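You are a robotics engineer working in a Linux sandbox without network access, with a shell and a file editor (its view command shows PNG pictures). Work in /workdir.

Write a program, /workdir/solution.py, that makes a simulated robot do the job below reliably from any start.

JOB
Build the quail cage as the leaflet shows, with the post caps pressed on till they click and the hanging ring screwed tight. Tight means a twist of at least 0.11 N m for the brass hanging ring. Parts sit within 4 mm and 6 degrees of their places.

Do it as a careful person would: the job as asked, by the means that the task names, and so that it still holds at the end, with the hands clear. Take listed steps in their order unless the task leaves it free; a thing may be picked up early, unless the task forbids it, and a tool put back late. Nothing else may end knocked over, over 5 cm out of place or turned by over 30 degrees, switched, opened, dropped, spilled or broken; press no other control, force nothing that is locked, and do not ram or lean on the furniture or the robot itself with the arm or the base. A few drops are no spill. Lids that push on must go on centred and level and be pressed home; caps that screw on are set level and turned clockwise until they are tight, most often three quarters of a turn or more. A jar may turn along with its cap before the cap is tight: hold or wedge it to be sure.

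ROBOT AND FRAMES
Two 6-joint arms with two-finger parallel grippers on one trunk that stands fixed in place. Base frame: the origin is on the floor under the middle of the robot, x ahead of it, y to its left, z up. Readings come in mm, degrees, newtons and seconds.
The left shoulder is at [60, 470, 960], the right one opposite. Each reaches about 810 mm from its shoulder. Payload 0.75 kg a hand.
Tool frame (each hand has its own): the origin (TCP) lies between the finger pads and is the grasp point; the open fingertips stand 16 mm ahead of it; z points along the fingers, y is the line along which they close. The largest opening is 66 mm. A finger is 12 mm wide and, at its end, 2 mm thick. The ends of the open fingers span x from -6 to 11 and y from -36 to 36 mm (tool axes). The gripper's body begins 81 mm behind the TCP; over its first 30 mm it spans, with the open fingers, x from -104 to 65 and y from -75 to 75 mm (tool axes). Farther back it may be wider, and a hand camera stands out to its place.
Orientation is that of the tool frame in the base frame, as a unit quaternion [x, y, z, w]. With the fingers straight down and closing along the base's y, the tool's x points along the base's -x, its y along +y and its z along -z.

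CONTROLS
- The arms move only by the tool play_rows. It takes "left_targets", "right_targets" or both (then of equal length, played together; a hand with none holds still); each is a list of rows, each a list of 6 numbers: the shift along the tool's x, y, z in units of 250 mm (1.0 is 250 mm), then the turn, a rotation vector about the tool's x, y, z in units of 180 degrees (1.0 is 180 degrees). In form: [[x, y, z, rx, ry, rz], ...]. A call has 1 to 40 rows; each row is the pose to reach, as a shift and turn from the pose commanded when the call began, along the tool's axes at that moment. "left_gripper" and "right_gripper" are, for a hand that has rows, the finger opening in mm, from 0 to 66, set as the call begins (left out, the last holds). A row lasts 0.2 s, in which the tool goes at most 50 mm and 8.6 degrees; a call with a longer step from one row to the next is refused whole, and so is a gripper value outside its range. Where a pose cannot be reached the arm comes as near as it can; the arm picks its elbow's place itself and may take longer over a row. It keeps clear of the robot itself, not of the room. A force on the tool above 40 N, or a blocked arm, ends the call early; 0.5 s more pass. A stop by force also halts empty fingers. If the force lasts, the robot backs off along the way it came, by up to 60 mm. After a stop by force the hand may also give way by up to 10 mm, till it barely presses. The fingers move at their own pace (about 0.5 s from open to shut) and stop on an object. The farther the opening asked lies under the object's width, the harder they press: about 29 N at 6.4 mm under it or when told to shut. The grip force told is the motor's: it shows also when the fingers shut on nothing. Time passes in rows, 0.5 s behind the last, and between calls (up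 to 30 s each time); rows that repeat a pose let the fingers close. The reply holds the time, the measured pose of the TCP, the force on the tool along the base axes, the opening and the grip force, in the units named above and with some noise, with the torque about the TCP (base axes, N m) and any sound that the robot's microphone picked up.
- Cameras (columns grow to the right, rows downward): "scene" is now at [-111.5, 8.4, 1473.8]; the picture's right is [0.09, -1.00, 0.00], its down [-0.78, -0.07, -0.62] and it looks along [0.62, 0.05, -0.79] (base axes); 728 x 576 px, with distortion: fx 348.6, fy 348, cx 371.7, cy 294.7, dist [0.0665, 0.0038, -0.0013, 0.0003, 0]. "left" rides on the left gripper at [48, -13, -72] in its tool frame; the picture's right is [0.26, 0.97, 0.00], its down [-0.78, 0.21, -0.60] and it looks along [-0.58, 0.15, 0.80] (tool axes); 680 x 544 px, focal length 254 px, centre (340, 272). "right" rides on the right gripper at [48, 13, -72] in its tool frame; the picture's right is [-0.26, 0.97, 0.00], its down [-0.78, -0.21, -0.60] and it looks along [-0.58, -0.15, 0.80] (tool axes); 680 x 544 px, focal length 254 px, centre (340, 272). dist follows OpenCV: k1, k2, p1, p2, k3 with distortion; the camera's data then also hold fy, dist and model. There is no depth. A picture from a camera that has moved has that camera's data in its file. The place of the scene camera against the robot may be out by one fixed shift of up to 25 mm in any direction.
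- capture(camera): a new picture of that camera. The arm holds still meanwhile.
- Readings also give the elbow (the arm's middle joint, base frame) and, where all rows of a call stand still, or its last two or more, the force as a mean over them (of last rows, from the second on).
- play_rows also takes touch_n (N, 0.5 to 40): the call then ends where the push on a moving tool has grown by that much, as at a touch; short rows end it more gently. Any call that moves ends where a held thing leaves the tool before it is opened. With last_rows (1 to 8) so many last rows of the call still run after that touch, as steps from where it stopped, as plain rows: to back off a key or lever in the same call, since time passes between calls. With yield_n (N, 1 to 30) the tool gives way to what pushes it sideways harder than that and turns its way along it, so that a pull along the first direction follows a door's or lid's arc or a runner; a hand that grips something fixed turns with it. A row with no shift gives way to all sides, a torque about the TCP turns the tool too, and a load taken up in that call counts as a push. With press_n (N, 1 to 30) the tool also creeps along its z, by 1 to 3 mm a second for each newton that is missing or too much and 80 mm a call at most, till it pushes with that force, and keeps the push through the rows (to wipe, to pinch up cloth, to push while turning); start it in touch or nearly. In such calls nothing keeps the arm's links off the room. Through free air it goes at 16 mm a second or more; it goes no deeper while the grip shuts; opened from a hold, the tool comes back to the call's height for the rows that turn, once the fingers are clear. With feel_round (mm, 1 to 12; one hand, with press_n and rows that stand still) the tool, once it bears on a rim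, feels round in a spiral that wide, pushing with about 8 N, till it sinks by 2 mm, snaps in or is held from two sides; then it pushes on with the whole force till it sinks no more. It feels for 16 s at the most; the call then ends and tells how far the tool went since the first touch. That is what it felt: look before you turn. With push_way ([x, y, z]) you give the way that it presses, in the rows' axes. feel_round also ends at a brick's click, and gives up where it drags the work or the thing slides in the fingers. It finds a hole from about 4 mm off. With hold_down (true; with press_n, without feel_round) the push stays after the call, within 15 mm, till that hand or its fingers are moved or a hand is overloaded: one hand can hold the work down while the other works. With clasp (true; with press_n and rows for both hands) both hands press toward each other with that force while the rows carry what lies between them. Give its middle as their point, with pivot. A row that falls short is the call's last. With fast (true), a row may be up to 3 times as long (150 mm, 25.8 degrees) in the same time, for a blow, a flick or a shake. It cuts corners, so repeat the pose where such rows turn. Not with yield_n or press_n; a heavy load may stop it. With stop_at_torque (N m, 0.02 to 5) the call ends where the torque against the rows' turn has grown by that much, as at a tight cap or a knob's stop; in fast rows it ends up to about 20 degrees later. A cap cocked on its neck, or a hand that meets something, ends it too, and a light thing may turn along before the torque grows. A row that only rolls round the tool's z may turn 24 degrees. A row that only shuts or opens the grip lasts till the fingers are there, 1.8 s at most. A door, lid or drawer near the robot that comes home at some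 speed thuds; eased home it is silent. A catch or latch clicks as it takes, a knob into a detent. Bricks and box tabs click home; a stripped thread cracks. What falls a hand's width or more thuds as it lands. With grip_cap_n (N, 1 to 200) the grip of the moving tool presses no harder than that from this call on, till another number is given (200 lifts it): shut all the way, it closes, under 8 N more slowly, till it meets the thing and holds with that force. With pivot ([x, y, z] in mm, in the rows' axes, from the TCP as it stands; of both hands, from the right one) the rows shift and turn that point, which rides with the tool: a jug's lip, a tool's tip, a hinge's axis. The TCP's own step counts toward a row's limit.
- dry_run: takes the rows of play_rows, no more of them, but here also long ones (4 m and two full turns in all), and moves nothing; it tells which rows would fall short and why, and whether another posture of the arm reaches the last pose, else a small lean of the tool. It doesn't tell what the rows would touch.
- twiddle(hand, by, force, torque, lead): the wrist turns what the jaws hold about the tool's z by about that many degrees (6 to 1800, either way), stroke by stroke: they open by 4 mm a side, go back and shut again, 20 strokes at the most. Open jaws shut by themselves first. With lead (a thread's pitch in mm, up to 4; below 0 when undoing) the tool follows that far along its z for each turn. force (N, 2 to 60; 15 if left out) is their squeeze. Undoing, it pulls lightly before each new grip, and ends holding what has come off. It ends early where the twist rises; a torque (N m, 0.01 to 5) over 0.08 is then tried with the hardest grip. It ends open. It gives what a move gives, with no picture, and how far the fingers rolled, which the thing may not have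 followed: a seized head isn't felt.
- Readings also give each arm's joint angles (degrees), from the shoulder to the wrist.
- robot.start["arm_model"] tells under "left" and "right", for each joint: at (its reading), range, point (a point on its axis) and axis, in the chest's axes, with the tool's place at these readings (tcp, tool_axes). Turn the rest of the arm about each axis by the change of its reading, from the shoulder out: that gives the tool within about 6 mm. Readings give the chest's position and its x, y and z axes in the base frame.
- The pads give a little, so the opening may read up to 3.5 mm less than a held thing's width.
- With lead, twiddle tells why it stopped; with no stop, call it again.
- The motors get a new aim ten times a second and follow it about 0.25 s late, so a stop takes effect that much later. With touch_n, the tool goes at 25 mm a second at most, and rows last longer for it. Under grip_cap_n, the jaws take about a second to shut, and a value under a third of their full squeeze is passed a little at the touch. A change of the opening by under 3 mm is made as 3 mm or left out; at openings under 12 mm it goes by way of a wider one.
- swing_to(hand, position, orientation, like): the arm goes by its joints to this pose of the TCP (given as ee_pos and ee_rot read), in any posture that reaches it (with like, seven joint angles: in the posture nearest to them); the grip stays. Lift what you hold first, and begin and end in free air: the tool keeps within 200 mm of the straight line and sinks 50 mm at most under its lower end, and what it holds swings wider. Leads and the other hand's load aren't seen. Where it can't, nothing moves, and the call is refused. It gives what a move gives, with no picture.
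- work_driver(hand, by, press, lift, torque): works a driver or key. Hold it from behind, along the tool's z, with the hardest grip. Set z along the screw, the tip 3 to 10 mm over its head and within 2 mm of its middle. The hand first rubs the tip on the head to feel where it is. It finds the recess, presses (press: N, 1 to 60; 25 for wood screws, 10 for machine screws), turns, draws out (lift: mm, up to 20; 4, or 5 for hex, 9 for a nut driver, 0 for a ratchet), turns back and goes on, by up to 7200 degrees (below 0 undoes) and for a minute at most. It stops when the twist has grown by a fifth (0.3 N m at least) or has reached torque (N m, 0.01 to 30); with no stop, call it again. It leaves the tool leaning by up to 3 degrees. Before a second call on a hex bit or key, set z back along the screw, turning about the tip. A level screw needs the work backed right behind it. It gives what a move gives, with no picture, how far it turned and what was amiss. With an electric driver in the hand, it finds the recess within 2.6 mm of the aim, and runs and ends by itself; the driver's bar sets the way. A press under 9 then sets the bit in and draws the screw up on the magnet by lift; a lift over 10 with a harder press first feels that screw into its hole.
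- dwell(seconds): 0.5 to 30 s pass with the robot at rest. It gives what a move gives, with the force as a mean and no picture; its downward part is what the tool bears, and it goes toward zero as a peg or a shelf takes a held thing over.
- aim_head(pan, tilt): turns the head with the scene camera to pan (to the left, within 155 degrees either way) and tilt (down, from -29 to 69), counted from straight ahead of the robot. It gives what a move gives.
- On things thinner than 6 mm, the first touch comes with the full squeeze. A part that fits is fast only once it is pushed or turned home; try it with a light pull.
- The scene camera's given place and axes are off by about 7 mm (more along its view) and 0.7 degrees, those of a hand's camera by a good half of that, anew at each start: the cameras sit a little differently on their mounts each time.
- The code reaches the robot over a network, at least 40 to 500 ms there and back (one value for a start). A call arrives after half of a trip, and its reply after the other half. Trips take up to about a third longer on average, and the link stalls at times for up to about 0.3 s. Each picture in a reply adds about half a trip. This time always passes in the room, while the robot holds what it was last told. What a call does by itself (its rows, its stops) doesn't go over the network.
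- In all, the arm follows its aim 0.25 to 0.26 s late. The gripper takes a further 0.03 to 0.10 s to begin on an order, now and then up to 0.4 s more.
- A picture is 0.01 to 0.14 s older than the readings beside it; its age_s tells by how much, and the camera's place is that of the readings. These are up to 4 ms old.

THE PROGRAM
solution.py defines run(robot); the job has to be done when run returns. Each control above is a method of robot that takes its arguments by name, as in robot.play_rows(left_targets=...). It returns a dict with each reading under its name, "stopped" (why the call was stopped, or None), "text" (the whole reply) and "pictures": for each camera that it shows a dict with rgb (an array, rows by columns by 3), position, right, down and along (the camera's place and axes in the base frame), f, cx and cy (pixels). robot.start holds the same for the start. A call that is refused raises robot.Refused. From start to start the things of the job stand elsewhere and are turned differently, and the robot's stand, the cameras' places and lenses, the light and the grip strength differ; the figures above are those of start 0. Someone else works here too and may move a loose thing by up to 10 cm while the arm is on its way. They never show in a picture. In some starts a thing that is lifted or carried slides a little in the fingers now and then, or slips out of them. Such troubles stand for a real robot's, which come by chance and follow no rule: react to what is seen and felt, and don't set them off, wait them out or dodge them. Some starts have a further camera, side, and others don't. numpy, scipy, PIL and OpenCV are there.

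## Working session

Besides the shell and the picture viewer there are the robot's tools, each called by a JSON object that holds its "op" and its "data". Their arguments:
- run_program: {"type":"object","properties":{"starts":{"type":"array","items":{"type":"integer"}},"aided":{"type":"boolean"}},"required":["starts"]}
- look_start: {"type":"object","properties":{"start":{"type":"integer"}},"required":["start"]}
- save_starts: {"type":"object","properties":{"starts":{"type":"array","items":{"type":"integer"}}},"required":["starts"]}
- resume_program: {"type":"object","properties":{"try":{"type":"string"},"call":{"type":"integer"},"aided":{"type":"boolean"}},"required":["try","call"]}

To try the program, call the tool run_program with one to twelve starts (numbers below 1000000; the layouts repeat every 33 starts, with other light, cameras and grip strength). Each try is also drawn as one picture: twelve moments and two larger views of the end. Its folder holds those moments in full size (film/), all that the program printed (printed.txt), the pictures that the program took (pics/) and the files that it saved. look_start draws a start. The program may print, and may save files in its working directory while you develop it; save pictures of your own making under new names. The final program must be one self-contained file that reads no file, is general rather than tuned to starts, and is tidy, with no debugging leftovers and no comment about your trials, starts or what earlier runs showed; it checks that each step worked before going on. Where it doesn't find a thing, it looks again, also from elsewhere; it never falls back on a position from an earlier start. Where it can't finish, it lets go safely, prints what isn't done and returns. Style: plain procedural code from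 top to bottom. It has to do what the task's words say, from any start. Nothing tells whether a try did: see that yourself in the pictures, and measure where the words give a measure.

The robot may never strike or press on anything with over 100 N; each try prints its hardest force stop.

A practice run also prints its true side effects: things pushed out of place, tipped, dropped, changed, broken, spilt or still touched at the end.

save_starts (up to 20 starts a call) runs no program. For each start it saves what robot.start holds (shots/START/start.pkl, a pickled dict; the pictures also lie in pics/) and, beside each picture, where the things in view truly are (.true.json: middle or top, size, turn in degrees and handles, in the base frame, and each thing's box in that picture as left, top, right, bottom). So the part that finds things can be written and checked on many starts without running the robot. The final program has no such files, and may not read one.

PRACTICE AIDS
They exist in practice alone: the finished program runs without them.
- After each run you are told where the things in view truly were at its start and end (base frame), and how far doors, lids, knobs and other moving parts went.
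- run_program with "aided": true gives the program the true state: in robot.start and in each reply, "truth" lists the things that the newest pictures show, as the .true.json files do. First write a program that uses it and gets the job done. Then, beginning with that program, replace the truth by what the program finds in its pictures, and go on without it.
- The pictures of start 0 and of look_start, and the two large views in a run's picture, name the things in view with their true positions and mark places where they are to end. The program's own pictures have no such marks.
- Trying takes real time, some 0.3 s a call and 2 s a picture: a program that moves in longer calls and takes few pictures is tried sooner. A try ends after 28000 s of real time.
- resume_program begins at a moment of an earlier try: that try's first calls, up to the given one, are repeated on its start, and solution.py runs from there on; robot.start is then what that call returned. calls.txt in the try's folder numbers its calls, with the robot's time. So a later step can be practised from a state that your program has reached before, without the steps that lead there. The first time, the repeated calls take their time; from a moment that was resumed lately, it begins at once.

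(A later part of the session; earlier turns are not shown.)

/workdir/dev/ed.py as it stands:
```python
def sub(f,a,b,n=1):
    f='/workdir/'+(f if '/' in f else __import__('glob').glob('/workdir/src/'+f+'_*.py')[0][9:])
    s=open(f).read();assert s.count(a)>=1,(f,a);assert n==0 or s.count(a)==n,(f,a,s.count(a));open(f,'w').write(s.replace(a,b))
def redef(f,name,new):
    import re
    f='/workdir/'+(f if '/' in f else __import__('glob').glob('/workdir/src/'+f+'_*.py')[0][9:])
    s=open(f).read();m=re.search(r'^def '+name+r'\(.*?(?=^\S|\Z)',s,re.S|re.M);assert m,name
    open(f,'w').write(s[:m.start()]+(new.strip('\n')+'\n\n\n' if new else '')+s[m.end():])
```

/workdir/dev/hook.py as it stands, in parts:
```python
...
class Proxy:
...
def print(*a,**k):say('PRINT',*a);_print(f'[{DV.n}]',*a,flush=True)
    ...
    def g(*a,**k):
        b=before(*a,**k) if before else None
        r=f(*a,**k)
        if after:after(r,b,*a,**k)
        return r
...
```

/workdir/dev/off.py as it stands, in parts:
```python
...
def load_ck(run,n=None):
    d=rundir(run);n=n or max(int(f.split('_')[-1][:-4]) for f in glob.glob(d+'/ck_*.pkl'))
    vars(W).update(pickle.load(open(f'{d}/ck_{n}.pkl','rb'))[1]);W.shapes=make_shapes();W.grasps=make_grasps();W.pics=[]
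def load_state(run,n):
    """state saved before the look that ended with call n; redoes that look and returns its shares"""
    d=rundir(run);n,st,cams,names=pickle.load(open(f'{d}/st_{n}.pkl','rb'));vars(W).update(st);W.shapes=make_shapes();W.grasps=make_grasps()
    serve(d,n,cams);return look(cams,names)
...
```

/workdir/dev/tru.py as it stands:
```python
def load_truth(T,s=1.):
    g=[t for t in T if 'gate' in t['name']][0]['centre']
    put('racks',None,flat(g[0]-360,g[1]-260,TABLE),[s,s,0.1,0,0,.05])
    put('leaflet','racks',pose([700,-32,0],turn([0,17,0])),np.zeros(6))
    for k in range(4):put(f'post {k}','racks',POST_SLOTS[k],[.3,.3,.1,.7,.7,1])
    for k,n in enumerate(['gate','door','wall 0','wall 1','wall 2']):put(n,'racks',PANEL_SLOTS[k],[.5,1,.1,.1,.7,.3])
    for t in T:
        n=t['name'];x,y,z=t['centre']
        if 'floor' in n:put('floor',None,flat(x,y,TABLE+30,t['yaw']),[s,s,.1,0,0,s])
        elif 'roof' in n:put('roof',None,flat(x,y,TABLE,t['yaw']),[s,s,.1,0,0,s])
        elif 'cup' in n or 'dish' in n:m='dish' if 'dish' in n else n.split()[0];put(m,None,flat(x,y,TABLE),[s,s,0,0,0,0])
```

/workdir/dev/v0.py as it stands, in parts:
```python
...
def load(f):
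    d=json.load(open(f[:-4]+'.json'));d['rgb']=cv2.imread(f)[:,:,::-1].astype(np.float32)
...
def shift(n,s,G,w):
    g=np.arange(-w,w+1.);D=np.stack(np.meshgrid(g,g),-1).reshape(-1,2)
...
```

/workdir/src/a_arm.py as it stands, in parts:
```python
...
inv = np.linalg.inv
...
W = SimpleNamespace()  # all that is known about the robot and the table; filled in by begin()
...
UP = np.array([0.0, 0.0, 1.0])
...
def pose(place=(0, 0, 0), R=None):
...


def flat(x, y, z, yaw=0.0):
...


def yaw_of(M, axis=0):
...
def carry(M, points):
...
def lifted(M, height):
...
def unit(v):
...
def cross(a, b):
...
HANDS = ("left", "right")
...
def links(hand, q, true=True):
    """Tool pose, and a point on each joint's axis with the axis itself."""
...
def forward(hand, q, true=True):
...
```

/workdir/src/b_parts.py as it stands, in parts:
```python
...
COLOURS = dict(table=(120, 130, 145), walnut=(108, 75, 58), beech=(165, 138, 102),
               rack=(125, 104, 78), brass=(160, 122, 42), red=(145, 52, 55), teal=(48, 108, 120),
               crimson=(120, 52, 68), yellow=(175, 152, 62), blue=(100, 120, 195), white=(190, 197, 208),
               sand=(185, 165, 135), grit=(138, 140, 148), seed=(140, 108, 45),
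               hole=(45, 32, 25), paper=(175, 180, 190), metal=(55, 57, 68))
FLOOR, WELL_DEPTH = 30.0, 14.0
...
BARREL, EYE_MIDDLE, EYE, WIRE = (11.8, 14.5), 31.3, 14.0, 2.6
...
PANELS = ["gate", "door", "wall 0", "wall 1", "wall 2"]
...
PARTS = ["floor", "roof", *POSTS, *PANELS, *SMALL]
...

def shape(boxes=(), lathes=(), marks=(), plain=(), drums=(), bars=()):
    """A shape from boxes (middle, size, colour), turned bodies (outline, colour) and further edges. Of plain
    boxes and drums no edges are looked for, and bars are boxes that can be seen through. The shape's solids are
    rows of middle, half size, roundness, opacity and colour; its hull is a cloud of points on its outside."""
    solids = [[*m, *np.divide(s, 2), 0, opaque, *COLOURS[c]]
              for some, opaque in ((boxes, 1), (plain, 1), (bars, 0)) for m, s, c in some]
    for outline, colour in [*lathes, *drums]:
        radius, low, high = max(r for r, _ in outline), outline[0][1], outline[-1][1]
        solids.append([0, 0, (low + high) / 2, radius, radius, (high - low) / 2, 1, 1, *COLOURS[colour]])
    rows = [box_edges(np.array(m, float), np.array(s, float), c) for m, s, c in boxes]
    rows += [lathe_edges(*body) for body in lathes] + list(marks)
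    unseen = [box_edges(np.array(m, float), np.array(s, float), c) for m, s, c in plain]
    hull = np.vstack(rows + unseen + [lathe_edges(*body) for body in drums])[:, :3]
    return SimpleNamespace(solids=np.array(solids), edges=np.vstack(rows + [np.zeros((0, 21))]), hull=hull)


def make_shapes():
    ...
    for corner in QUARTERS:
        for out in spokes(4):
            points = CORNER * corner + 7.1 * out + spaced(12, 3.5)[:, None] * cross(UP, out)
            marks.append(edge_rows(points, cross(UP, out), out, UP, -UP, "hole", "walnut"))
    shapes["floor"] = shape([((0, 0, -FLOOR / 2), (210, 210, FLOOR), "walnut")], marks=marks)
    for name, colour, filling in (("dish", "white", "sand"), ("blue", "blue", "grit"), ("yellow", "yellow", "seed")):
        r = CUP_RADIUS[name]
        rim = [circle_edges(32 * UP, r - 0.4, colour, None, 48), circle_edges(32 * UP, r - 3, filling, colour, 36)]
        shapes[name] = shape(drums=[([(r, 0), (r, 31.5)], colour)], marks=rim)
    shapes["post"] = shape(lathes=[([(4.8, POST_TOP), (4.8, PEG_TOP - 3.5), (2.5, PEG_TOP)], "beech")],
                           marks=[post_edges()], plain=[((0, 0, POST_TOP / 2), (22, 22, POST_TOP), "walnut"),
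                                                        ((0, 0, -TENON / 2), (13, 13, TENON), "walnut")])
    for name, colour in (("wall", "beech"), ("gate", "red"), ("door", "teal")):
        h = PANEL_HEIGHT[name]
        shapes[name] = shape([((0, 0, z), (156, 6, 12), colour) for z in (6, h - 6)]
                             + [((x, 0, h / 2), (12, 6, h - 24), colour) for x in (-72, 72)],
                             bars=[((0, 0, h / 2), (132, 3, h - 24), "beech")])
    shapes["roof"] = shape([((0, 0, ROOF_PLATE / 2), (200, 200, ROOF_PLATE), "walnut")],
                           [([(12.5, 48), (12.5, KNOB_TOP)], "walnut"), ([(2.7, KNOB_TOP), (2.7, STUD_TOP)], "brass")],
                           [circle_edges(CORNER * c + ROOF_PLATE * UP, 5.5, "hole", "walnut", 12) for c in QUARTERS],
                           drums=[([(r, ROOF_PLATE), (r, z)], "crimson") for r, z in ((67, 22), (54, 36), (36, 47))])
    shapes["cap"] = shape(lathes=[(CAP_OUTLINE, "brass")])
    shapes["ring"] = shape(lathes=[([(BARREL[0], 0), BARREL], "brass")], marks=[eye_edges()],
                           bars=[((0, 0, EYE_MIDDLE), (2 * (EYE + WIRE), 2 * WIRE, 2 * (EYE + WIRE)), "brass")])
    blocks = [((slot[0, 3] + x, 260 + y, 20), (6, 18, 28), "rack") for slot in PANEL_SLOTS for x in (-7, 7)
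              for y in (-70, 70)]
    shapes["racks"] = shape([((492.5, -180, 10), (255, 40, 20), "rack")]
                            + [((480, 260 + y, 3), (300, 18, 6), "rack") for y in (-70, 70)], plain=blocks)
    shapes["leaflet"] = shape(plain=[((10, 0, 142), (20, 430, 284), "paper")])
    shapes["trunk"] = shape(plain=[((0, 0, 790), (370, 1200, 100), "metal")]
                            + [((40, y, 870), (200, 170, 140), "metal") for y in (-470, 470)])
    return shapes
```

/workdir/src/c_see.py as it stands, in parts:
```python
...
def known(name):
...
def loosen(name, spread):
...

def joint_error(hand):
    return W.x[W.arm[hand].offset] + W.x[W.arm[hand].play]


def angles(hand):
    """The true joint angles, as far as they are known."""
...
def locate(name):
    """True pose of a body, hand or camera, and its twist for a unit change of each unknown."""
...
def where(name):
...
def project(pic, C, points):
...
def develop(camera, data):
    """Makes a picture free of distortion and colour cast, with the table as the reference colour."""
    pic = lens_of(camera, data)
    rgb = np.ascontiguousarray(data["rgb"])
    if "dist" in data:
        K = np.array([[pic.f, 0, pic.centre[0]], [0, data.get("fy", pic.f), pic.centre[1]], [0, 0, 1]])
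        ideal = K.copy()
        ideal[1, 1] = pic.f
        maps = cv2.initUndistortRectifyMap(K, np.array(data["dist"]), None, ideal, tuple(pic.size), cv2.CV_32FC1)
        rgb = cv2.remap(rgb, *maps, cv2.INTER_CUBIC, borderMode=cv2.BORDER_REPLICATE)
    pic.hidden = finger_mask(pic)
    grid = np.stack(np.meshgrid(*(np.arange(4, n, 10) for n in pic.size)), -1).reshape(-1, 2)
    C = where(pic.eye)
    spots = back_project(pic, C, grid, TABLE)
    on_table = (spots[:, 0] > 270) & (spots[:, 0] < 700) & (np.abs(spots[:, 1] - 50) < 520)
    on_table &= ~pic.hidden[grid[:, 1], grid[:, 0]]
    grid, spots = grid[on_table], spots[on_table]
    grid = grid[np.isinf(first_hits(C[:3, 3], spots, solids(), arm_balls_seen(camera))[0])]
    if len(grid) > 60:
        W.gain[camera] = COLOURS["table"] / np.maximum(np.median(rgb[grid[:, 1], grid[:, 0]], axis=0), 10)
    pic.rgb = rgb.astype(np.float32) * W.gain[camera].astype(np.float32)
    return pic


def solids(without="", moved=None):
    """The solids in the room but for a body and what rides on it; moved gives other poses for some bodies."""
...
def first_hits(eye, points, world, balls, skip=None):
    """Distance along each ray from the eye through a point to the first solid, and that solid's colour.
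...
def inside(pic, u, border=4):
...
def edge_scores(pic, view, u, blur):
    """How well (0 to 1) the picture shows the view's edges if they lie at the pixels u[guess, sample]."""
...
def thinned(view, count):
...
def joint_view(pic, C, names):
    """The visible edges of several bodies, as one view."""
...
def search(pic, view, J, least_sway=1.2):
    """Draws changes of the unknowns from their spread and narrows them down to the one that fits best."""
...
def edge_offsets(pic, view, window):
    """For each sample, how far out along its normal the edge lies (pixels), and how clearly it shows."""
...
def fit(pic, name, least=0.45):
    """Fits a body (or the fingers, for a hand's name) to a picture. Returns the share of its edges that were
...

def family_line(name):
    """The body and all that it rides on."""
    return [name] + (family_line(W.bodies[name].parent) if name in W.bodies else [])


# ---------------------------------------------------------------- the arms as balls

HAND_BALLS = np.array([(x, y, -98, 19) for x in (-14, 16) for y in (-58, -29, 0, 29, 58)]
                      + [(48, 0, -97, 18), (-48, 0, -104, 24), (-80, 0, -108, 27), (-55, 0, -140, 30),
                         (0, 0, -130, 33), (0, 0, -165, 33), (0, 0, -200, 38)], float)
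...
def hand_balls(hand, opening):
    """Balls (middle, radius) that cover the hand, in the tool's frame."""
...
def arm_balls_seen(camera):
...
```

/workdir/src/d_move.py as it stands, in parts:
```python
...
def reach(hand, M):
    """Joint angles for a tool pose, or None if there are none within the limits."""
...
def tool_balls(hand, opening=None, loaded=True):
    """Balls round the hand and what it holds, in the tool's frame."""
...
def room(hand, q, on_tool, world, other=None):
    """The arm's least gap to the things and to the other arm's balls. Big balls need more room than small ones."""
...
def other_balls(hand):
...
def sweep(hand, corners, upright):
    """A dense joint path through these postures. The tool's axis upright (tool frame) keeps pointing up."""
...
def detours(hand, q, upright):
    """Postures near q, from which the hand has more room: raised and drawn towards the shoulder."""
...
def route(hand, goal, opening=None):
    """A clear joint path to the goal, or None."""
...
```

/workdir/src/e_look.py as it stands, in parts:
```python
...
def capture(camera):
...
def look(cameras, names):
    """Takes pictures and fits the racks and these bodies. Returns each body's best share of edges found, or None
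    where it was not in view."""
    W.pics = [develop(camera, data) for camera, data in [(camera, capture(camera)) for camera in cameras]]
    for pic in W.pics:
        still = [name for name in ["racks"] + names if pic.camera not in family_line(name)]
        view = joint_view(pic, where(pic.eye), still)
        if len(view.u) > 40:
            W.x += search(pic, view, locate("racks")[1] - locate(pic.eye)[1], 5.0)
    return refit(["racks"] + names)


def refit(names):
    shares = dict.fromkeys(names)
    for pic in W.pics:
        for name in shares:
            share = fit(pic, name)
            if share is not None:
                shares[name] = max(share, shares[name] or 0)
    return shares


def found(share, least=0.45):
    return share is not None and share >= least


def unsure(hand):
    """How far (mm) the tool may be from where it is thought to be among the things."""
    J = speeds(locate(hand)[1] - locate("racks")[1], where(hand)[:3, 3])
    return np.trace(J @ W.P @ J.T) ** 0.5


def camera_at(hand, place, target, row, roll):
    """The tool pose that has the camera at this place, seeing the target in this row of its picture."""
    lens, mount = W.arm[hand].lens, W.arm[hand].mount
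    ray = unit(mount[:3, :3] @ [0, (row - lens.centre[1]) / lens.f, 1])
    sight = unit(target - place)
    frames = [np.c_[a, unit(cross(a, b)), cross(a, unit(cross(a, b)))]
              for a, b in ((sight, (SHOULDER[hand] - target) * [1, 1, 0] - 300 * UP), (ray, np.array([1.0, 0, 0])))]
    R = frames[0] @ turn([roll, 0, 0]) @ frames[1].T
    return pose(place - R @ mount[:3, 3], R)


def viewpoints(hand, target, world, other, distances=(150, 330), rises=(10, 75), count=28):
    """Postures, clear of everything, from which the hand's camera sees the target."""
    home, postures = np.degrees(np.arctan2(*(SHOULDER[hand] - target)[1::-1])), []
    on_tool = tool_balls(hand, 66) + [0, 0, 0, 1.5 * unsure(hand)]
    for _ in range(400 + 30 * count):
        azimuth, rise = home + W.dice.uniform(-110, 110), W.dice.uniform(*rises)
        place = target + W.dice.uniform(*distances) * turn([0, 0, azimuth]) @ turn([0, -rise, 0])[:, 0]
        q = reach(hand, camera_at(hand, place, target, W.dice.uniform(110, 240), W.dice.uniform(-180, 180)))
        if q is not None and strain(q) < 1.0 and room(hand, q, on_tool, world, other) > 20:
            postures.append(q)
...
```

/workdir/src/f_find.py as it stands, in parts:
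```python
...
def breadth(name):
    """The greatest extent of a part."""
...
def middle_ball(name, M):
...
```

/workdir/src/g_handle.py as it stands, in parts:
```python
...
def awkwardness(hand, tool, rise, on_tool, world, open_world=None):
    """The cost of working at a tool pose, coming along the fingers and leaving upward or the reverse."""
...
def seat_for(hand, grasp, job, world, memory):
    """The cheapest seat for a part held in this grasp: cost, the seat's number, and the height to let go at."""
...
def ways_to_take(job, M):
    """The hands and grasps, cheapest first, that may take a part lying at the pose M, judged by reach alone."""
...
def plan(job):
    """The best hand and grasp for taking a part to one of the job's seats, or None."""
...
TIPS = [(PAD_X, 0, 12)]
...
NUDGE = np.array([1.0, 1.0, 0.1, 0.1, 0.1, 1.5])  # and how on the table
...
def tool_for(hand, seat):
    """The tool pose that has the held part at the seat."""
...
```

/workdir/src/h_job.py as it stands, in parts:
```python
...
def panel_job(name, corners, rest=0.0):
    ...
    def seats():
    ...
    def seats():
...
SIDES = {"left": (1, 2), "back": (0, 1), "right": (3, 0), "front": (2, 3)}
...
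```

View /workdir/v/a.png

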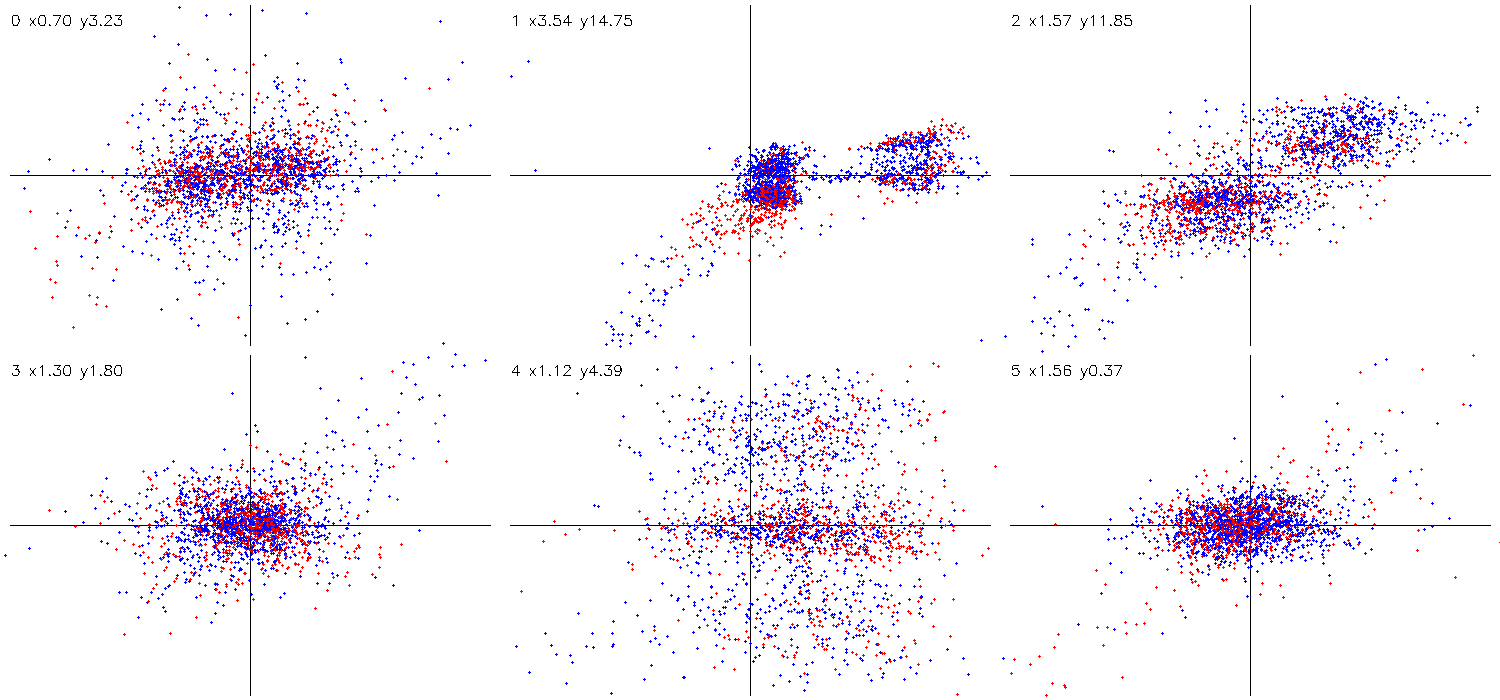

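```bash
cd /workdir; cat > dev/k5.py <<'E'
exec(open('/workdir/dev/off.py').read())
R=[]
for d in glob.glob('/workdir/runs/011_*'):
    L=pickle.load(open(d+'/log.pkl','rb'))
    for a,b in zip(L,L[1:]):
        n,hand,_,q,aim,way,free,held,want,F,T=b
        if a[0]!=n-1 or a[1]!=hand or free or not held:continue
        f=lambda q:forward(hand,q,False)[:3,3]
        dm=f(q)-f(a[3]);da=f(aim)-f(a[4])
        if da[2]>-1.5 or dm[2]<da[2]*.35:continue
        tool,pts,ax=links(hand,q,False);J=np.vstack([cross(ax,tool[:3,3]-pts).T/1000,ax.T])
        dF=np.r_[F,T]-np.r_[a[9],a[10]]
        R.append(np.r_[J.T@dF,(q-aim)-(a[3]-a[4])])
        if len(R)%6==0:print(n,held,'da',da.round(1),'dm',dm.round(1),'dF',dF.round(2),'F',F,'lag',(f(q)-f(aim)).round(1))
R=np.array(R);print(R.shape)
for j in range(6):
    y=R[:,j];x=R[:,6+j];print(j,(x@y/(x@x)).round(2),(y@y/(x@y)).round(2),np.corrcoef(x,y)[0,1].round(2))
E
python3 dev/k5.py
```

```text
212 blue da [-0. -0. -2.] dm [-0.1  0.1 -0.5] dF [-0.5   0.5   3.3   0.   -0.09  0.06] F [1.7, -2.5, 7.5] lag [ 0.3  1.8 -1.9]
321 post 1 da [ 0.5  3.  -2. ] dm [ 0.6  3.8 -0.1] dF [-0.2   0.5   1.3  -0.08  0.01  0.18] F [-8.6, -23.9, 9.4] lag [ 0.3 -1.7  3. ]
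367 post 2 da [-3.3  3.2 -2. ] dm [-0.3  2.7 -0.1] dF [ 8.5   8.8   5.6   0.15 -0.07 -0.01] F [5.7, 6.1, 12.9] lag [ 0.4 -0.   1.8]
402 post 3 da [ 0.5  0.3 -2.1] dm [ 0.9  0.7 -0.2] dF [ 0.4  -0.1   1.3  -0.08 -0.02  0.  ] F [-1.8, 2.0, 12.5] lag [-1.8 -0.3  3.9]
475 wall 0 da [ 1.2 -2.1 -1.9] dm [ 1.5 -1.4 -0.2] dF [ 0.1   2.5   2.3   0.18  0.07 -0.03] F [-6.1, 14.1, 7.4] lag [-1.1  3.9  2.1]
563 wall 2 da [ 0.8 -2.6 -2. ] dm [ 0.5 -3.7 -0.1] dF [-0.8   0.4   3.3  -0.01  0.22  0.11] F [-9.0, 8.2, 11.6] lag [-4.3  1.6  1.7]
656 wall 1 da [  2.3  -3.1 -22.1] dm [ 0.1 -0.9 -6.3] dF [-19.4   14.5   -7.1   -0.28  -0.59   0.05] F [-5.5, 3.7, 1.9] lag [ 1.5  1.2 -0.2]
294 post 1 da [  0.2   0.4 -29.2] dm [ 0.5  0.2 -2.7] dF [-12.6  -35.3    3.3    0.02   0.16   0.06] F [-6.6, -17.7, 0.8] lag [ -2.3  -3.9 -10.4]
359 post 2 da [ 0.2 -0.1 -3. ] dm [ 0.3 -0.2  0. ] dF [ 9.1   9.3   6.9  -0.53  0.4   0.2 ] F [6.8, 8.1, 11.4] lag [-0.7  3.2  1.1]
378 post 2 da [-0.6  2.6 -2.3] dm [ 1.5  1.2 -0. ] dF [ 1.   -1.    0.7   0.22  0.01  0.  ] F [-13.9, -18.2, 7.3] lag [-0.2 -3.3  2.3]
525 wall 1 da [  2.5  -2.7 -20.7] dm [ 1.6 -0.3 -5.7] dF [-19.    15.6   -5.8   -0.1   -0.16  -0.02] F [-6.1, 4.2, -1.1] lag [ 0.5 -0.9 -4.9]
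567 wall 1 da [  0.1  -4.9 -21.8] dm [-1.6 -2.3 -6.8] dF [-8.7   9.8   0.9  -0.05  0.01  0.06] F [3.1, -2.2, 5.3] lag [ 1.3 -0.7 -5.2]
33 dish da [-6.4 -1.1 -4.7] dm [ 0.3  0.2 -0.2] dF [8.   0.6  8.8  0.27 0.16 0.  ] F [0.4, -1.0, 14.6] lag [ 0.9 -1.3  3.1]
338 post 2 da [-1.4 -0.3 -7.2] dm [-0.1  1.  -0.1] dF [18.   12.6   4.7  -0.16  0.21  0.5 ] F [3.8, 1.1, 8.4] lag [ 0.7 -1.2  0.2]
375 post 3 da [-0.1 -0.1 -2.6] dm [-0.2  0.4 -0.2] dF [-0.1  -4.6   1.2  -0.04  0.03  0.08] F [-0.4, -1.5, 6.3] lag [ 0.9 -1.3 -0.7]
297 post 1 da [ 0.2  0.6 -2. ] dm [-0.2  0.2 -0.2] dF [ -3.7  -10.4    0.6   -0.03  -0.01   0.  ] F [-4.0, -11.1, 6.8] lag [-1.6 -1.4 -2.2]
361 post 3 da [ 0. -0. -3.] dm [0.3 0.1 0. ] dF [ 0.1   0.4   2.5  -0.13 -0.09 -0.13] F [-0.4, 4.3, 9.3] lag [ 0.7 -0.2  3.1]
477 wall 2 da [ 0.6 -0.7 -2. ] dm [-0.  -0.1  0. ] dF [-4.3   3.8  -1.9   0.01  0.04 -0.05] F [-2.1, 1.0, 11.4] lag [0.  0.6 4.3]
502 wall 2 da [-0.7 -0.9 -3.7] dm [ 0.1 -1.6 -0.6] dF [-1.5   1.    0.4  -0.36 -0.26  0.04] F [-4.3, 3.6, 14.7] lag [ 1.5 -1.9  9.8]
526 wall 2 da [ 0.5 -3.6 -2. ] dm [ 0.6 -3.3 -0.2] dF [ 0.2  -0.8   3.1   0.07  0.04 -0.04] F [-8.9, 7.3, 12.9] lag [-3.7  2.5  4.7]
611 gate da [ 0.1  0.2 -3. ] dm [ 0.4 -0.7 -0.4] dF [ 3.1  -4.6   1.7   0.05 -0.07 -0.01] F [-2.3, -0.1, 9.0] lag [-2.8 -0.8  2.3]
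684 gate da [ -2.7  -1.7 -27.4] dm [-0.7 -0.5 -5.2] dF [-6.   14.    3.5   0.09  0.02  0.04] F [2.6, -3.7, 5.4] lag [ 1.9  1.6 -2.1]
743 gate da [  0.   -0.1 -26.6] dm [ 0.7  0.9 -6.5] dF [-4.6   9.3   5.5  -0.03  0.12  0.03] F [0.0, -0.5, 5.2] lag [-0.3 -0.5 -2.2]
125 cap 0 da [-0.4 -0.1 -2.2] dm [ 0.7 -0.1 -0.3] dF [-1.7   1.2   3.6  -0.01  0.08 -0.09] F [-11.2, -0.2, 14.2] lag [-3.4  0.2  1.7]
496 post 1 da [-5.5  1.  -5.7] dm [-2.2  2.2 -0.4] dF [ 5.    5.9   3.3  -0.1   0.29  0.13] F [0.6, 4.1, 17.8] lag [-3.4  8.2 22.4]
541 post 1 da [-1.1 -2.  -7. ] dm [-0.8  1.1 -0.1] dF [ 3.7   8.3   3.1  -0.12  0.    0.08] F [1.2, -0.7, 6.3] lag [2.3 0.2 1.7]
582 post 1 da [-1.  -2.5 -7.3] dm [0.4 0.2 0.1] dF [-0.5   1.5   2.7  -0.03 -0.04 -0.3 ] F [-2.6, -2.9, 6.3] lag [-1.7  1.2  2.2]
(167, 12)
0 1.4 29.0 0.21
1 0.77 4.96 0.02
2 4.78 15.78 0.56
3 0.45 3.02 0.39
4 -0.9 -75.75 -0.11
5 0.08 0.54 0.39
```

```bash
cd /workdir; cat dev/tru.py; cat > /tmp/a.py <<'E'
exec(open('/workdir/dev/off.py').read())
load_ck('011_start10',380)
print(where('floor')[:3,3],yaw_of(where('floor')),where('racks')[:3,3])
for w in PANELS:
  for side in SIDES:
    if (side=='front')!=(w in('gate','door')):continue
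    job=panel_job(w,SIDES[side],46*(w=='door'));c=plan(job)
    M=where(w);o=ways_to_take(job,M)
    ok=[(h,g) for _,_,h,g in o if awkwardness(h,M@g.pose,45,hand_balls(h,g.wide),solids(without=w),solids())<np.inf]
    print(w,M[:2,3].round(),side,len(o),len(ok),c and (c.hand,round(c.cost,2),c.grasp.point,c.drop,np.degrees(np.arccos(-c.grasp.pose[2,2])).round()))
E
python3 /tmp/a.py; python3 dev/map.py 011_start10:380 011_start6:452
```

```text
def load_truth(T,s=1.):
    g=[t for t in T if 'gate' in t['name']][0]['centre']
    put('racks',None,flat(g[0]-360,g[1]-260,TABLE),[s,s,0.1,0,0,.05])
    put('leaflet','racks',pose([700,-32,0],turn([0,17,0])),np.zeros(6))
    for k in range(4):put(f'post {k}','racks',POST_SLOTS[k],[.3,.3,.1,.7,.7,1])
    for k,n in enumerate(['gate','door','wall 0','wall 1','wall 2']):put(n,'racks',PANEL_SLOTS[k],[.5,1,.1,.1,.7,.3])
    for t in T:
        n=t['name'];x,y,z=t['centre']
        if 'floor' in n:put('floor',None,flat(x,y,TABLE+30,t['yaw']),[s,s,.1,0,0,s])
        elif 'roof' in n:put('roof',None,flat(x,y,TABLE,t['yaw']),[s,s,.1,0,0,s])
        elif 'cup' in n or 'dish' in n:m='dish' if 'dish' in n else n.split()[0];put(m,None,flat(x,y,TABLE),[s,s,0,0,0,0])
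[394.53 118.   762.73] 3.6568291431962927 [ 51.73 145.74 733.02]
gate [412. 405.] front 196 148 ('left', np.float64(2.67), array([32.,  0., 40.]), 16, np.float64(20.0))
door [472. 406.] front 196 136 ('left', np.float64(0.54), array([ 0.,  0., 86.]), 0, np.float64(20.0))
wall 0 [532. 406.] left 196 176 ('left', np.float64(0.28), array([  0.,   0., 133.]), 0, np.float64(0.0))
wall 0 [532. 406.] back 196 176 ('left', np.float64(0.26), array([  0.,   0., 133.]), 0, np.float64(0.0))
wall 0 [532. 406.] right 196 176 ('left', np.float64(0.65), array([  0.,   0., 133.]), 0, np.float64(20.0))
wall 1 [592. 408.] left 187 153 ('left', np.float64(0.33), array([  0.,   0., 133.]), 0, np.float64(0.0))
wall 1 [592. 408.] back 187 153 ('left', np.float64(0.31), array([  0.,   0., 133.]), 0, np.float64(0.0))
wall 1 [592. 408.] right 187 153 ('left', np.float64(0.69), array([  0.,   0., 133.]), 0, np.float64(20.0))
wall 2 [652. 406.] left 11 0 None
wall 2 [652. 406.] back 11 0 None
wall 2 [652. 406.] right 11 0 None
```

View /workdir/v/a.png

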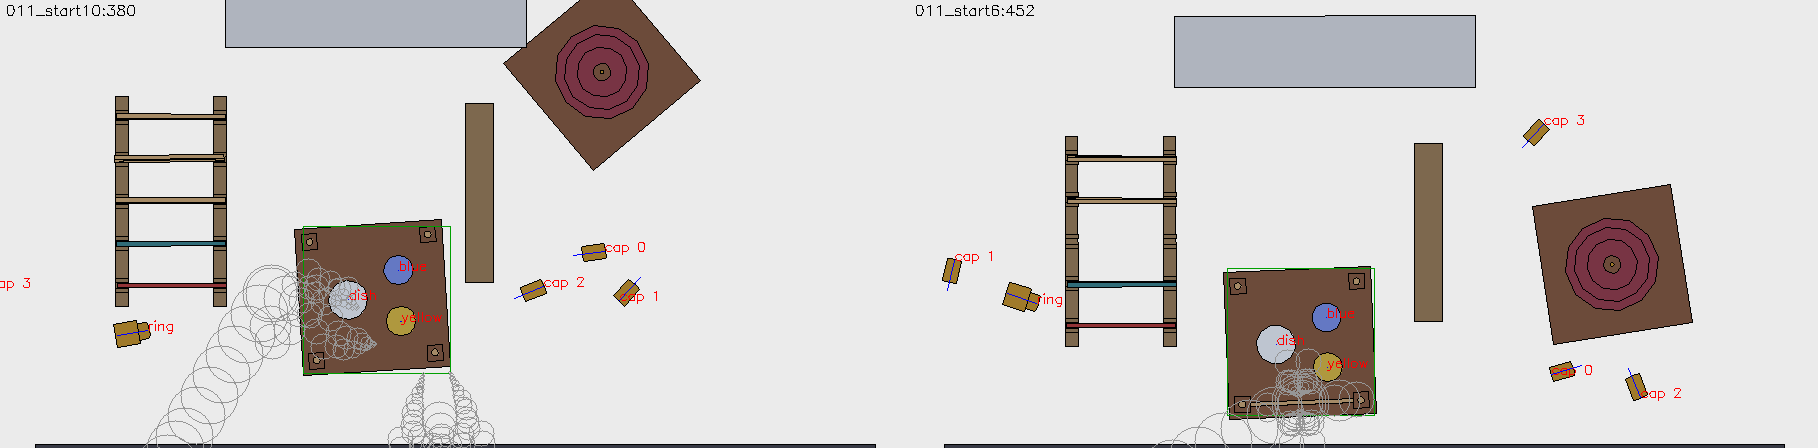

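```bash
cd /workdir; cat > /tmp/a.py <<'E'
exec(open('/workdir/dev/off.py').read())
for run,n,w,side in(('011_start6',465,'wall 2','back'),('011_start19',636,'wall 1','right')):
    load_state(run,n);hand='left';job=panel_job(w,SIDES[side]);arm=W.arm[hand]
    held = SimpleNamespace(pose=inv(where(w)) @ where(hand), ajar=arm.grasp.ajar)
    cost, number, drop = min(seat_for(hand, grasp, job, solids(without=w), {}) for grasp in (held, arm.grasp))
    goal = reach(hand, tool_for(hand, lifted(job.seats()[number], job.hover)))
    world, other = solids(without=hand), other_balls(hand);on=tool_balls(hand);st=angles(hand)
    print(cost,st,goal,[room(hand,q,on,world,other) for q in(st,goal)],[room(hand,q,on,world) for q in(st,goal)])
    up=where(hand)[2,:3]
    for nm,e in(('s',st),('g',goal)):
      for d in detours(hand,e,up):
        p=sweep(hand,[e,d],up);print(nm,(forward(hand,d)-forward(hand,e))[:3,3].round(),p and np.array([room(hand,q,on,world) for q in p]).round())
    t=time.time();print(route(hand,goal) is not None,time.time()-t)
E
python3 /tmp/a.py
```

```text
0.04355250530904355 [ 12.02  44.76  46.46  -0.3   89.43 101.98] [  47.33    6.71   77.47   -0.17   95.43 -130.68] [np.float64(10.82696426213035), np.float64(10.16846823949243)] [np.float64(10.82696426213035), np.float64(10.16846823949243)]
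s [-0.  0. 50.] [18. 25. 25. 25. 25. 25. 25.]
s [-39.   9.  50.] [20. 25. 25. 25. 21. 14.]
s [-49.  11. 110.] [25. 25. 25. 25. 20. 13. 12.]
s [-107.   24.  180.] [25. 25. 25. 25. 19. 12.  6. 16. 25. 25. 25. 25. 25.]
s [-98.  22.  20.] [13. 15. 17. 20. 23. 25. 22. 17. 12.  7.  2. -3. -3.  2.  7. 13. 19. 25. 25.]
g [ 0. -0. 50.] [17. 24. 25. 25. 25. 25. 25.]
g [-27.  30.  50.] [22. 25. 25. 25.]
g [-33.  37. 110.] [22. 25. 25. 25. 25. 25. 25. 25. 25.]
g [-66.  75.  20.] [13. 18. 25. 25. 25. 25. 25. 25. 25. 25.]
False 0.22181940078735352
0.07154692934287957 [ 42.34  23.81  76.77   5.91  71.22 -41.35] [ 42.71  26.37  47.63   5.01  97.97 -38.19] [np.float64(-9.851025119718262), np.float64(9.711459877992137)] [np.float64(-9.851025119718262), np.float64(9.711459877992137)]
s [-0.  0. 50.] [-10. -10. -10.  -9.]
s [-28.  28.  50.] [-5. -5. -2.  1. -5.]
s [  0.   0. 110.] [-9. -8. -7. -7. -6. -6. -5. -4. -3.  3.  6.]
s [-36.  35. 110.] [-6. -4. -3.  1. -5. 13.]
s [-28.  28. 180.] [-10. -10.  -9.  -8.  -4.  -6.   1.   5.  11.  24.  25.  25.  25.]
s [-78.  77. 180.] [-6. -4. -2.  0. -5.  7. 22. 25. 25. 25. 25.]
s [-92.  91. 260.] [-8. -5. -4. -3. 10. 21. 25. 25. 25. 25. 25. 25. 25.]
s [-71.  70.  20.] [-6. -4. -3.  2. -3. -1.  3. -3. -0.  2. -5.  2.  6.]
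g [-28.  28.  50.] [25. 25. 25. 25.]
g [-71.  70.  20.] [14. 18. 20. 23. 25. 25. 25. 25. 25. 25. 25. 25. 25. 25. 25.]
False 0.07738351821899414
```

```bash
cd /workdir; cat dev/ed.py; cp -r src /tmp/src_011; cat > /tmp/e.py <<'E'
exec(open('/workdir/dev/ed.py').read())
# shapes
sub('b','''        shapes[name] = shape(drums=[([(r, 0), (r, 31.5)], colour)], marks=rim)''',
'''        collar = [(r + 2, WELL_DEPTH), (r + 2, WELL_DEPTH + 2)]  # hides the edge of the well
        shapes[name] = shape(drums=[([(r, 0), (r, 31.5)], colour), (collar, colour)], marks=rim)''')
sub('b','''bars=[((0, 0, h / 2), (132, 3, h - 24), "beech")])''','''plain=[((0, 0, h / 2), (132, 3, h - 24), "beech")])''')
sub('b','def shape(boxes=(), lathes=(), marks=(), plain=(), drums=(), bars=()):','def shape(boxes=(), lathes=(), marks=(), plain=(), drums=(), hollow=()):')
sub('b','and bars are boxes that can be seen through','and hollow boxes can be seen through')
sub('b','(plain, 1), (bars, 0))','(plain, 1), (hollow, 0))')
sub('b','bars=[((0, 0, EYE_MIDDLE)','hollow=[((0, 0, EYE_MIDDLE)')
# colour reference
sub('c','''    on_table = (spots[:, 0] > 270) & (spots[:, 0] < 700) & (np.abs(spots[:, 1] - 50) < 520)
    on_table &= ~pic.hidden[grid[:, 1], grid[:, 0]]
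    grid, spots = grid[on_table], spots[on_table]
    grid = grid[np.isinf(first_hits(C[:3, 3], spots, solids(), arm_balls_seen(camera))[0])]
    if len(grid) > 60:
        W.gain[camera] = COLOURS["table"] / np.maximum(np.median(rgb[grid[:, 1], grid[:, 0]], axis=0), 10)
''','''    on_table = (spots[:, 0] > 270) & (spots[:, 0] < 700) & (np.abs(spots[:, 1] - 50) < 520)
    due = first_hits(C[:3, 3], spots, solids(), arm_balls_seen(camera))[1]
    for colour, usable in (("walnut", True), ("table", on_table)):
        some = grid[usable & (due == COLOURS[colour]).all(1) & ~pic.hidden[grid[:, 1], grid[:, 0]]]
        if len(some) > (60 if colour == "table" else 300):
            W.gain[camera] = COLOURS[colour] / np.maximum(np.median(rgb[some[:, 1], some[:, 0]], axis=0), 10)
''')
sub('c','with the table as the reference colour."""','by the colour of the table or else of the wood."""')
sub('c','''def joint_error(hand):''','''def shift(name, M, spread):
    """Notes that a body has moved on its parent, to about the pose M."""
    body = W.bodies[name]
    body.local, W.x[body.block] = inv(where(body.parent)) @ M, 0
    loosen(name, spread)


def belief():
    return W.x.copy(), W.P.copy(), {name: body.local for name, body in W.bodies.items()}, W.shares


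def believe(x, P, poses, shares):
    W.x, W.P, W.shares = x.copy(), P.copy(), shares
    for name, local in poses.items():
        W.bodies[name].local = local


def joint_error(hand):''')
sub('c','''# ---------------------------------------------------------------- the arms as balls''','''@@''') if False else None
redef('c','family_line','''def family_line(name):
    """The body and all that it rides on."""
    return [name] + (family_line(W.bodies[name].parent) if name in W.bodies else [])


def with_riders(name):
    """The body and all that rides on it."""
    return [other for other in PARTS if known(other) and name in family_line(other)]
''')
# looking
redef('e','look','''def take_pictures(cameras):
    W.pics = [develop(camera, data) for camera, data in [(camera, capture(camera)) for camera in cameras]]
''')
redef('e','refit','''def refit(names):
    """Fits the racks and these bodies to the last pictures. Returns each body's best share of edges found, or None
    where it was not in view; W.shares has them for each camera."""
    names, W.shares = ["racks"] + names, {}
    for pic in W.pics:
        groups = [("racks", [name for name in names if not holder(name)], 5.0)]
        if "floor" in names:
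            groups.append(("floor", with_riders("floor"), 2.0))
        for root, group, least_sway in groups:
            view = joint_view(pic, where(pic.eye), group)
            if len(view.u) > 40:
                W.x += search(pic, view, locate(root)[1] - locate(pic.eye)[1], least_sway)
        W.shares[pic.camera] = {name: fit(pic, name) for name in names}
    return {name: best_share(name) for name in names}


def best_share(name):
    return max((shares[name] for shares in W.shares.values() if shares[name] is not None), default=None)


def holder(name):
    return next((hand for hand in HANDS if W.arm[hand].held == name), None)


def agreement(name):
    """Grows with each edge of a body and its riders that the last pictures show, and falls with each that is not."""
    total = 0.0
    for pic in W.pics:
        view = joint_view(pic, where(pic.eye), with_riders(name))
        if len(view.u):
            offset, clear = edge_offsets(pic, view, 1.0)
            total += np.sum(((clear > 0) & (np.abs(offset) < 1)) - 0.4)
    return total


def slide_plane(name):
    """The plane (x and y of a frame) in which a body may have slid, and by how much (mm, mm, degrees)."""
    M, parent = where(name), W.bodies[name].parent
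    if parent is None:
        return pose(middle_ball(name, M)[0, :3]), np.array([8, 8, 10])
    if parent in HANDS:
        normal, middle, spread = where(parent)[:3, 1], carry(where(parent), TIPS[0]), (13, 4, 15)
    else:
        normal, middle, spread = M[:3, 1], M[:3, 3], (breadth(name) / 4, 2, 3)
    down = unit(cross(normal, cross(normal, UP + 1e-3)))
    return pose(middle, np.c_[down, cross(normal, down), normal]), np.array(spread)


def slid(name):
    """The pose that fits the last pictures best if a body has slid a good way, or None if it has not."""
    (frame, spread), views = slide_plane(name), []
    for pic in W.pics:
        view = joint_view(pic, where(pic.eye), with_riders(name))
        if len(view.u) >= 12:
            views.append((pic, thinned(view, 130)))
    guesses = W.dice.normal(size=(1500, 3)) * W.dice.uniform(0.3, 1.5, (1500, 1)) * spread
    for blur in (4, 2, 2, 1, 1) if views else ():
        guesses[0], merit = 0, -0.004 * np.square(guesses / spread).sum(1)
        cos, sin = np.cos(np.radians(guesses[:, 2:])), np.sin(np.radians(guesses[:, 2:]))
        for pic, view in views:
            x, y, z = carry(inv(frame), view.points).T
            moved = np.stack([cos * x - sin * y + guesses[:, :1], sin * x + cos * y + guesses[:, 1:2], 0 * cos + z], -1)
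            u = project(pic, inv(frame) @ where(pic.eye), moved)
            merit += ((edge_scores(pic, view, u, blur) - 0.3) * inside(pic, u)).sum(1) / 130
        best = guesses[np.argsort(-merit)[:12]]
        guesses = np.vstack([guesses[:1], best, np.repeat(best, 25, 0) + 0.6 * blur * W.dice.normal(size=(300, 3))])
    if not views or np.abs(best[0]).max() < 2:
        return None
    return frame @ flat(*best[0, :2], 0, best[0, 2]) @ inv(frame) @ where(name)


def look(cameras, names, suspects=()):
    """Takes pictures and fits these bodies. For each of the suspects it also tries whether it has slid."""
    take_pictures(cameras)
    before = belief()
    refit(names)
    for name in suspects:
        M = slid(name) if name != "floor" or not found(best_share(name), 0.7) else None
        if M is not None:
            stayed, score, local = belief(), agreement(name), inv(where(W.bodies[name].parent)) @ M
            believe(*before)
            shift(name, where(W.bodies[name].parent) @ local, 2 * NUDGE if name == "floor" or
                  W.bodies[name].parent is None else [1.5, 0.5, 1.5, 0.5, 1.5, 0.5])
            changed = belief()
            refit(names)
            if found(best_share(name)) and agreement(name) > max(score, 0) * 1.1 + 5:
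                before = changed
            else:
                believe(*stayed)
    return {name: best_share(name) for name in names}
''')
E
python3 /tmp/e.py; sed -n 1,30p src/e_look.py
```

```text
def sub(f,a,b,n=1):
    f='/workdir/'+(f if '/' in f else __import__('glob').glob('/workdir/src/'+f+'_*.py')[0][9:])
    s=open(f).read();assert s.count(a)>=1,(f,a);assert n==0 or s.count(a)==n,(f,a,s.count(a));open(f,'w').write(s.replace(a,b))
def redef(f,name,new):
    import re
    f='/workdir/'+(f if '/' in f else __import__('glob').glob('/workdir/src/'+f+'_*.py')[0][9:])
    s=open(f).read();m=re.search(r'^def '+name+r'\(.*?(?=^\S|\Z)',s,re.S|re.M);assert m,name
    open(f,'w').write(s[:m.start()]+(new.strip('\n')+'\n\n\n' if new else '')+s[m.end():])
# ---------------------------------------------------------------- looking

def capture(camera):
    data = W.robot.capture(camera=camera)["pictures"][camera]
    if camera in HANDS:
        q = backward(camera, camera_pose(data) @ inv(W.arm[camera].mount), False)
        if q is not None and np.abs(q - W.arm[camera].q).max() < 3:
            note_joints(camera, q)
    return data


def take_pictures(cameras):
    W.pics = [develop(camera, data) for camera, data in [(camera, capture(camera)) for camera in cameras]]


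def refit(names):
    """Fits the racks and these bodies to the last pictures. Returns each body's best share of edges found, or None
    where it was not in view; W.shares has them for each camera."""
    names, W.shares = ["racks"] + names, {}
    for pic in W.pics:
        groups = [("racks", [name for name in names if not holder(name)], 5.0)]
        if "floor" in names:
            groups.append(("floor", with_riders("floor"), 2.0))
        for root, group, least_sway in groups:
            view = joint_view(pic, where(pic.eye), group)
            if len(view.u) > 40:
                W.x += search(pic, view, locate(root)[1] - locate(pic.eye)[1], least_sway)
        W.shares[pic.camera] = {name: fit(pic, name) for name in names}
    return {name: best_share(name) for name in names}
```

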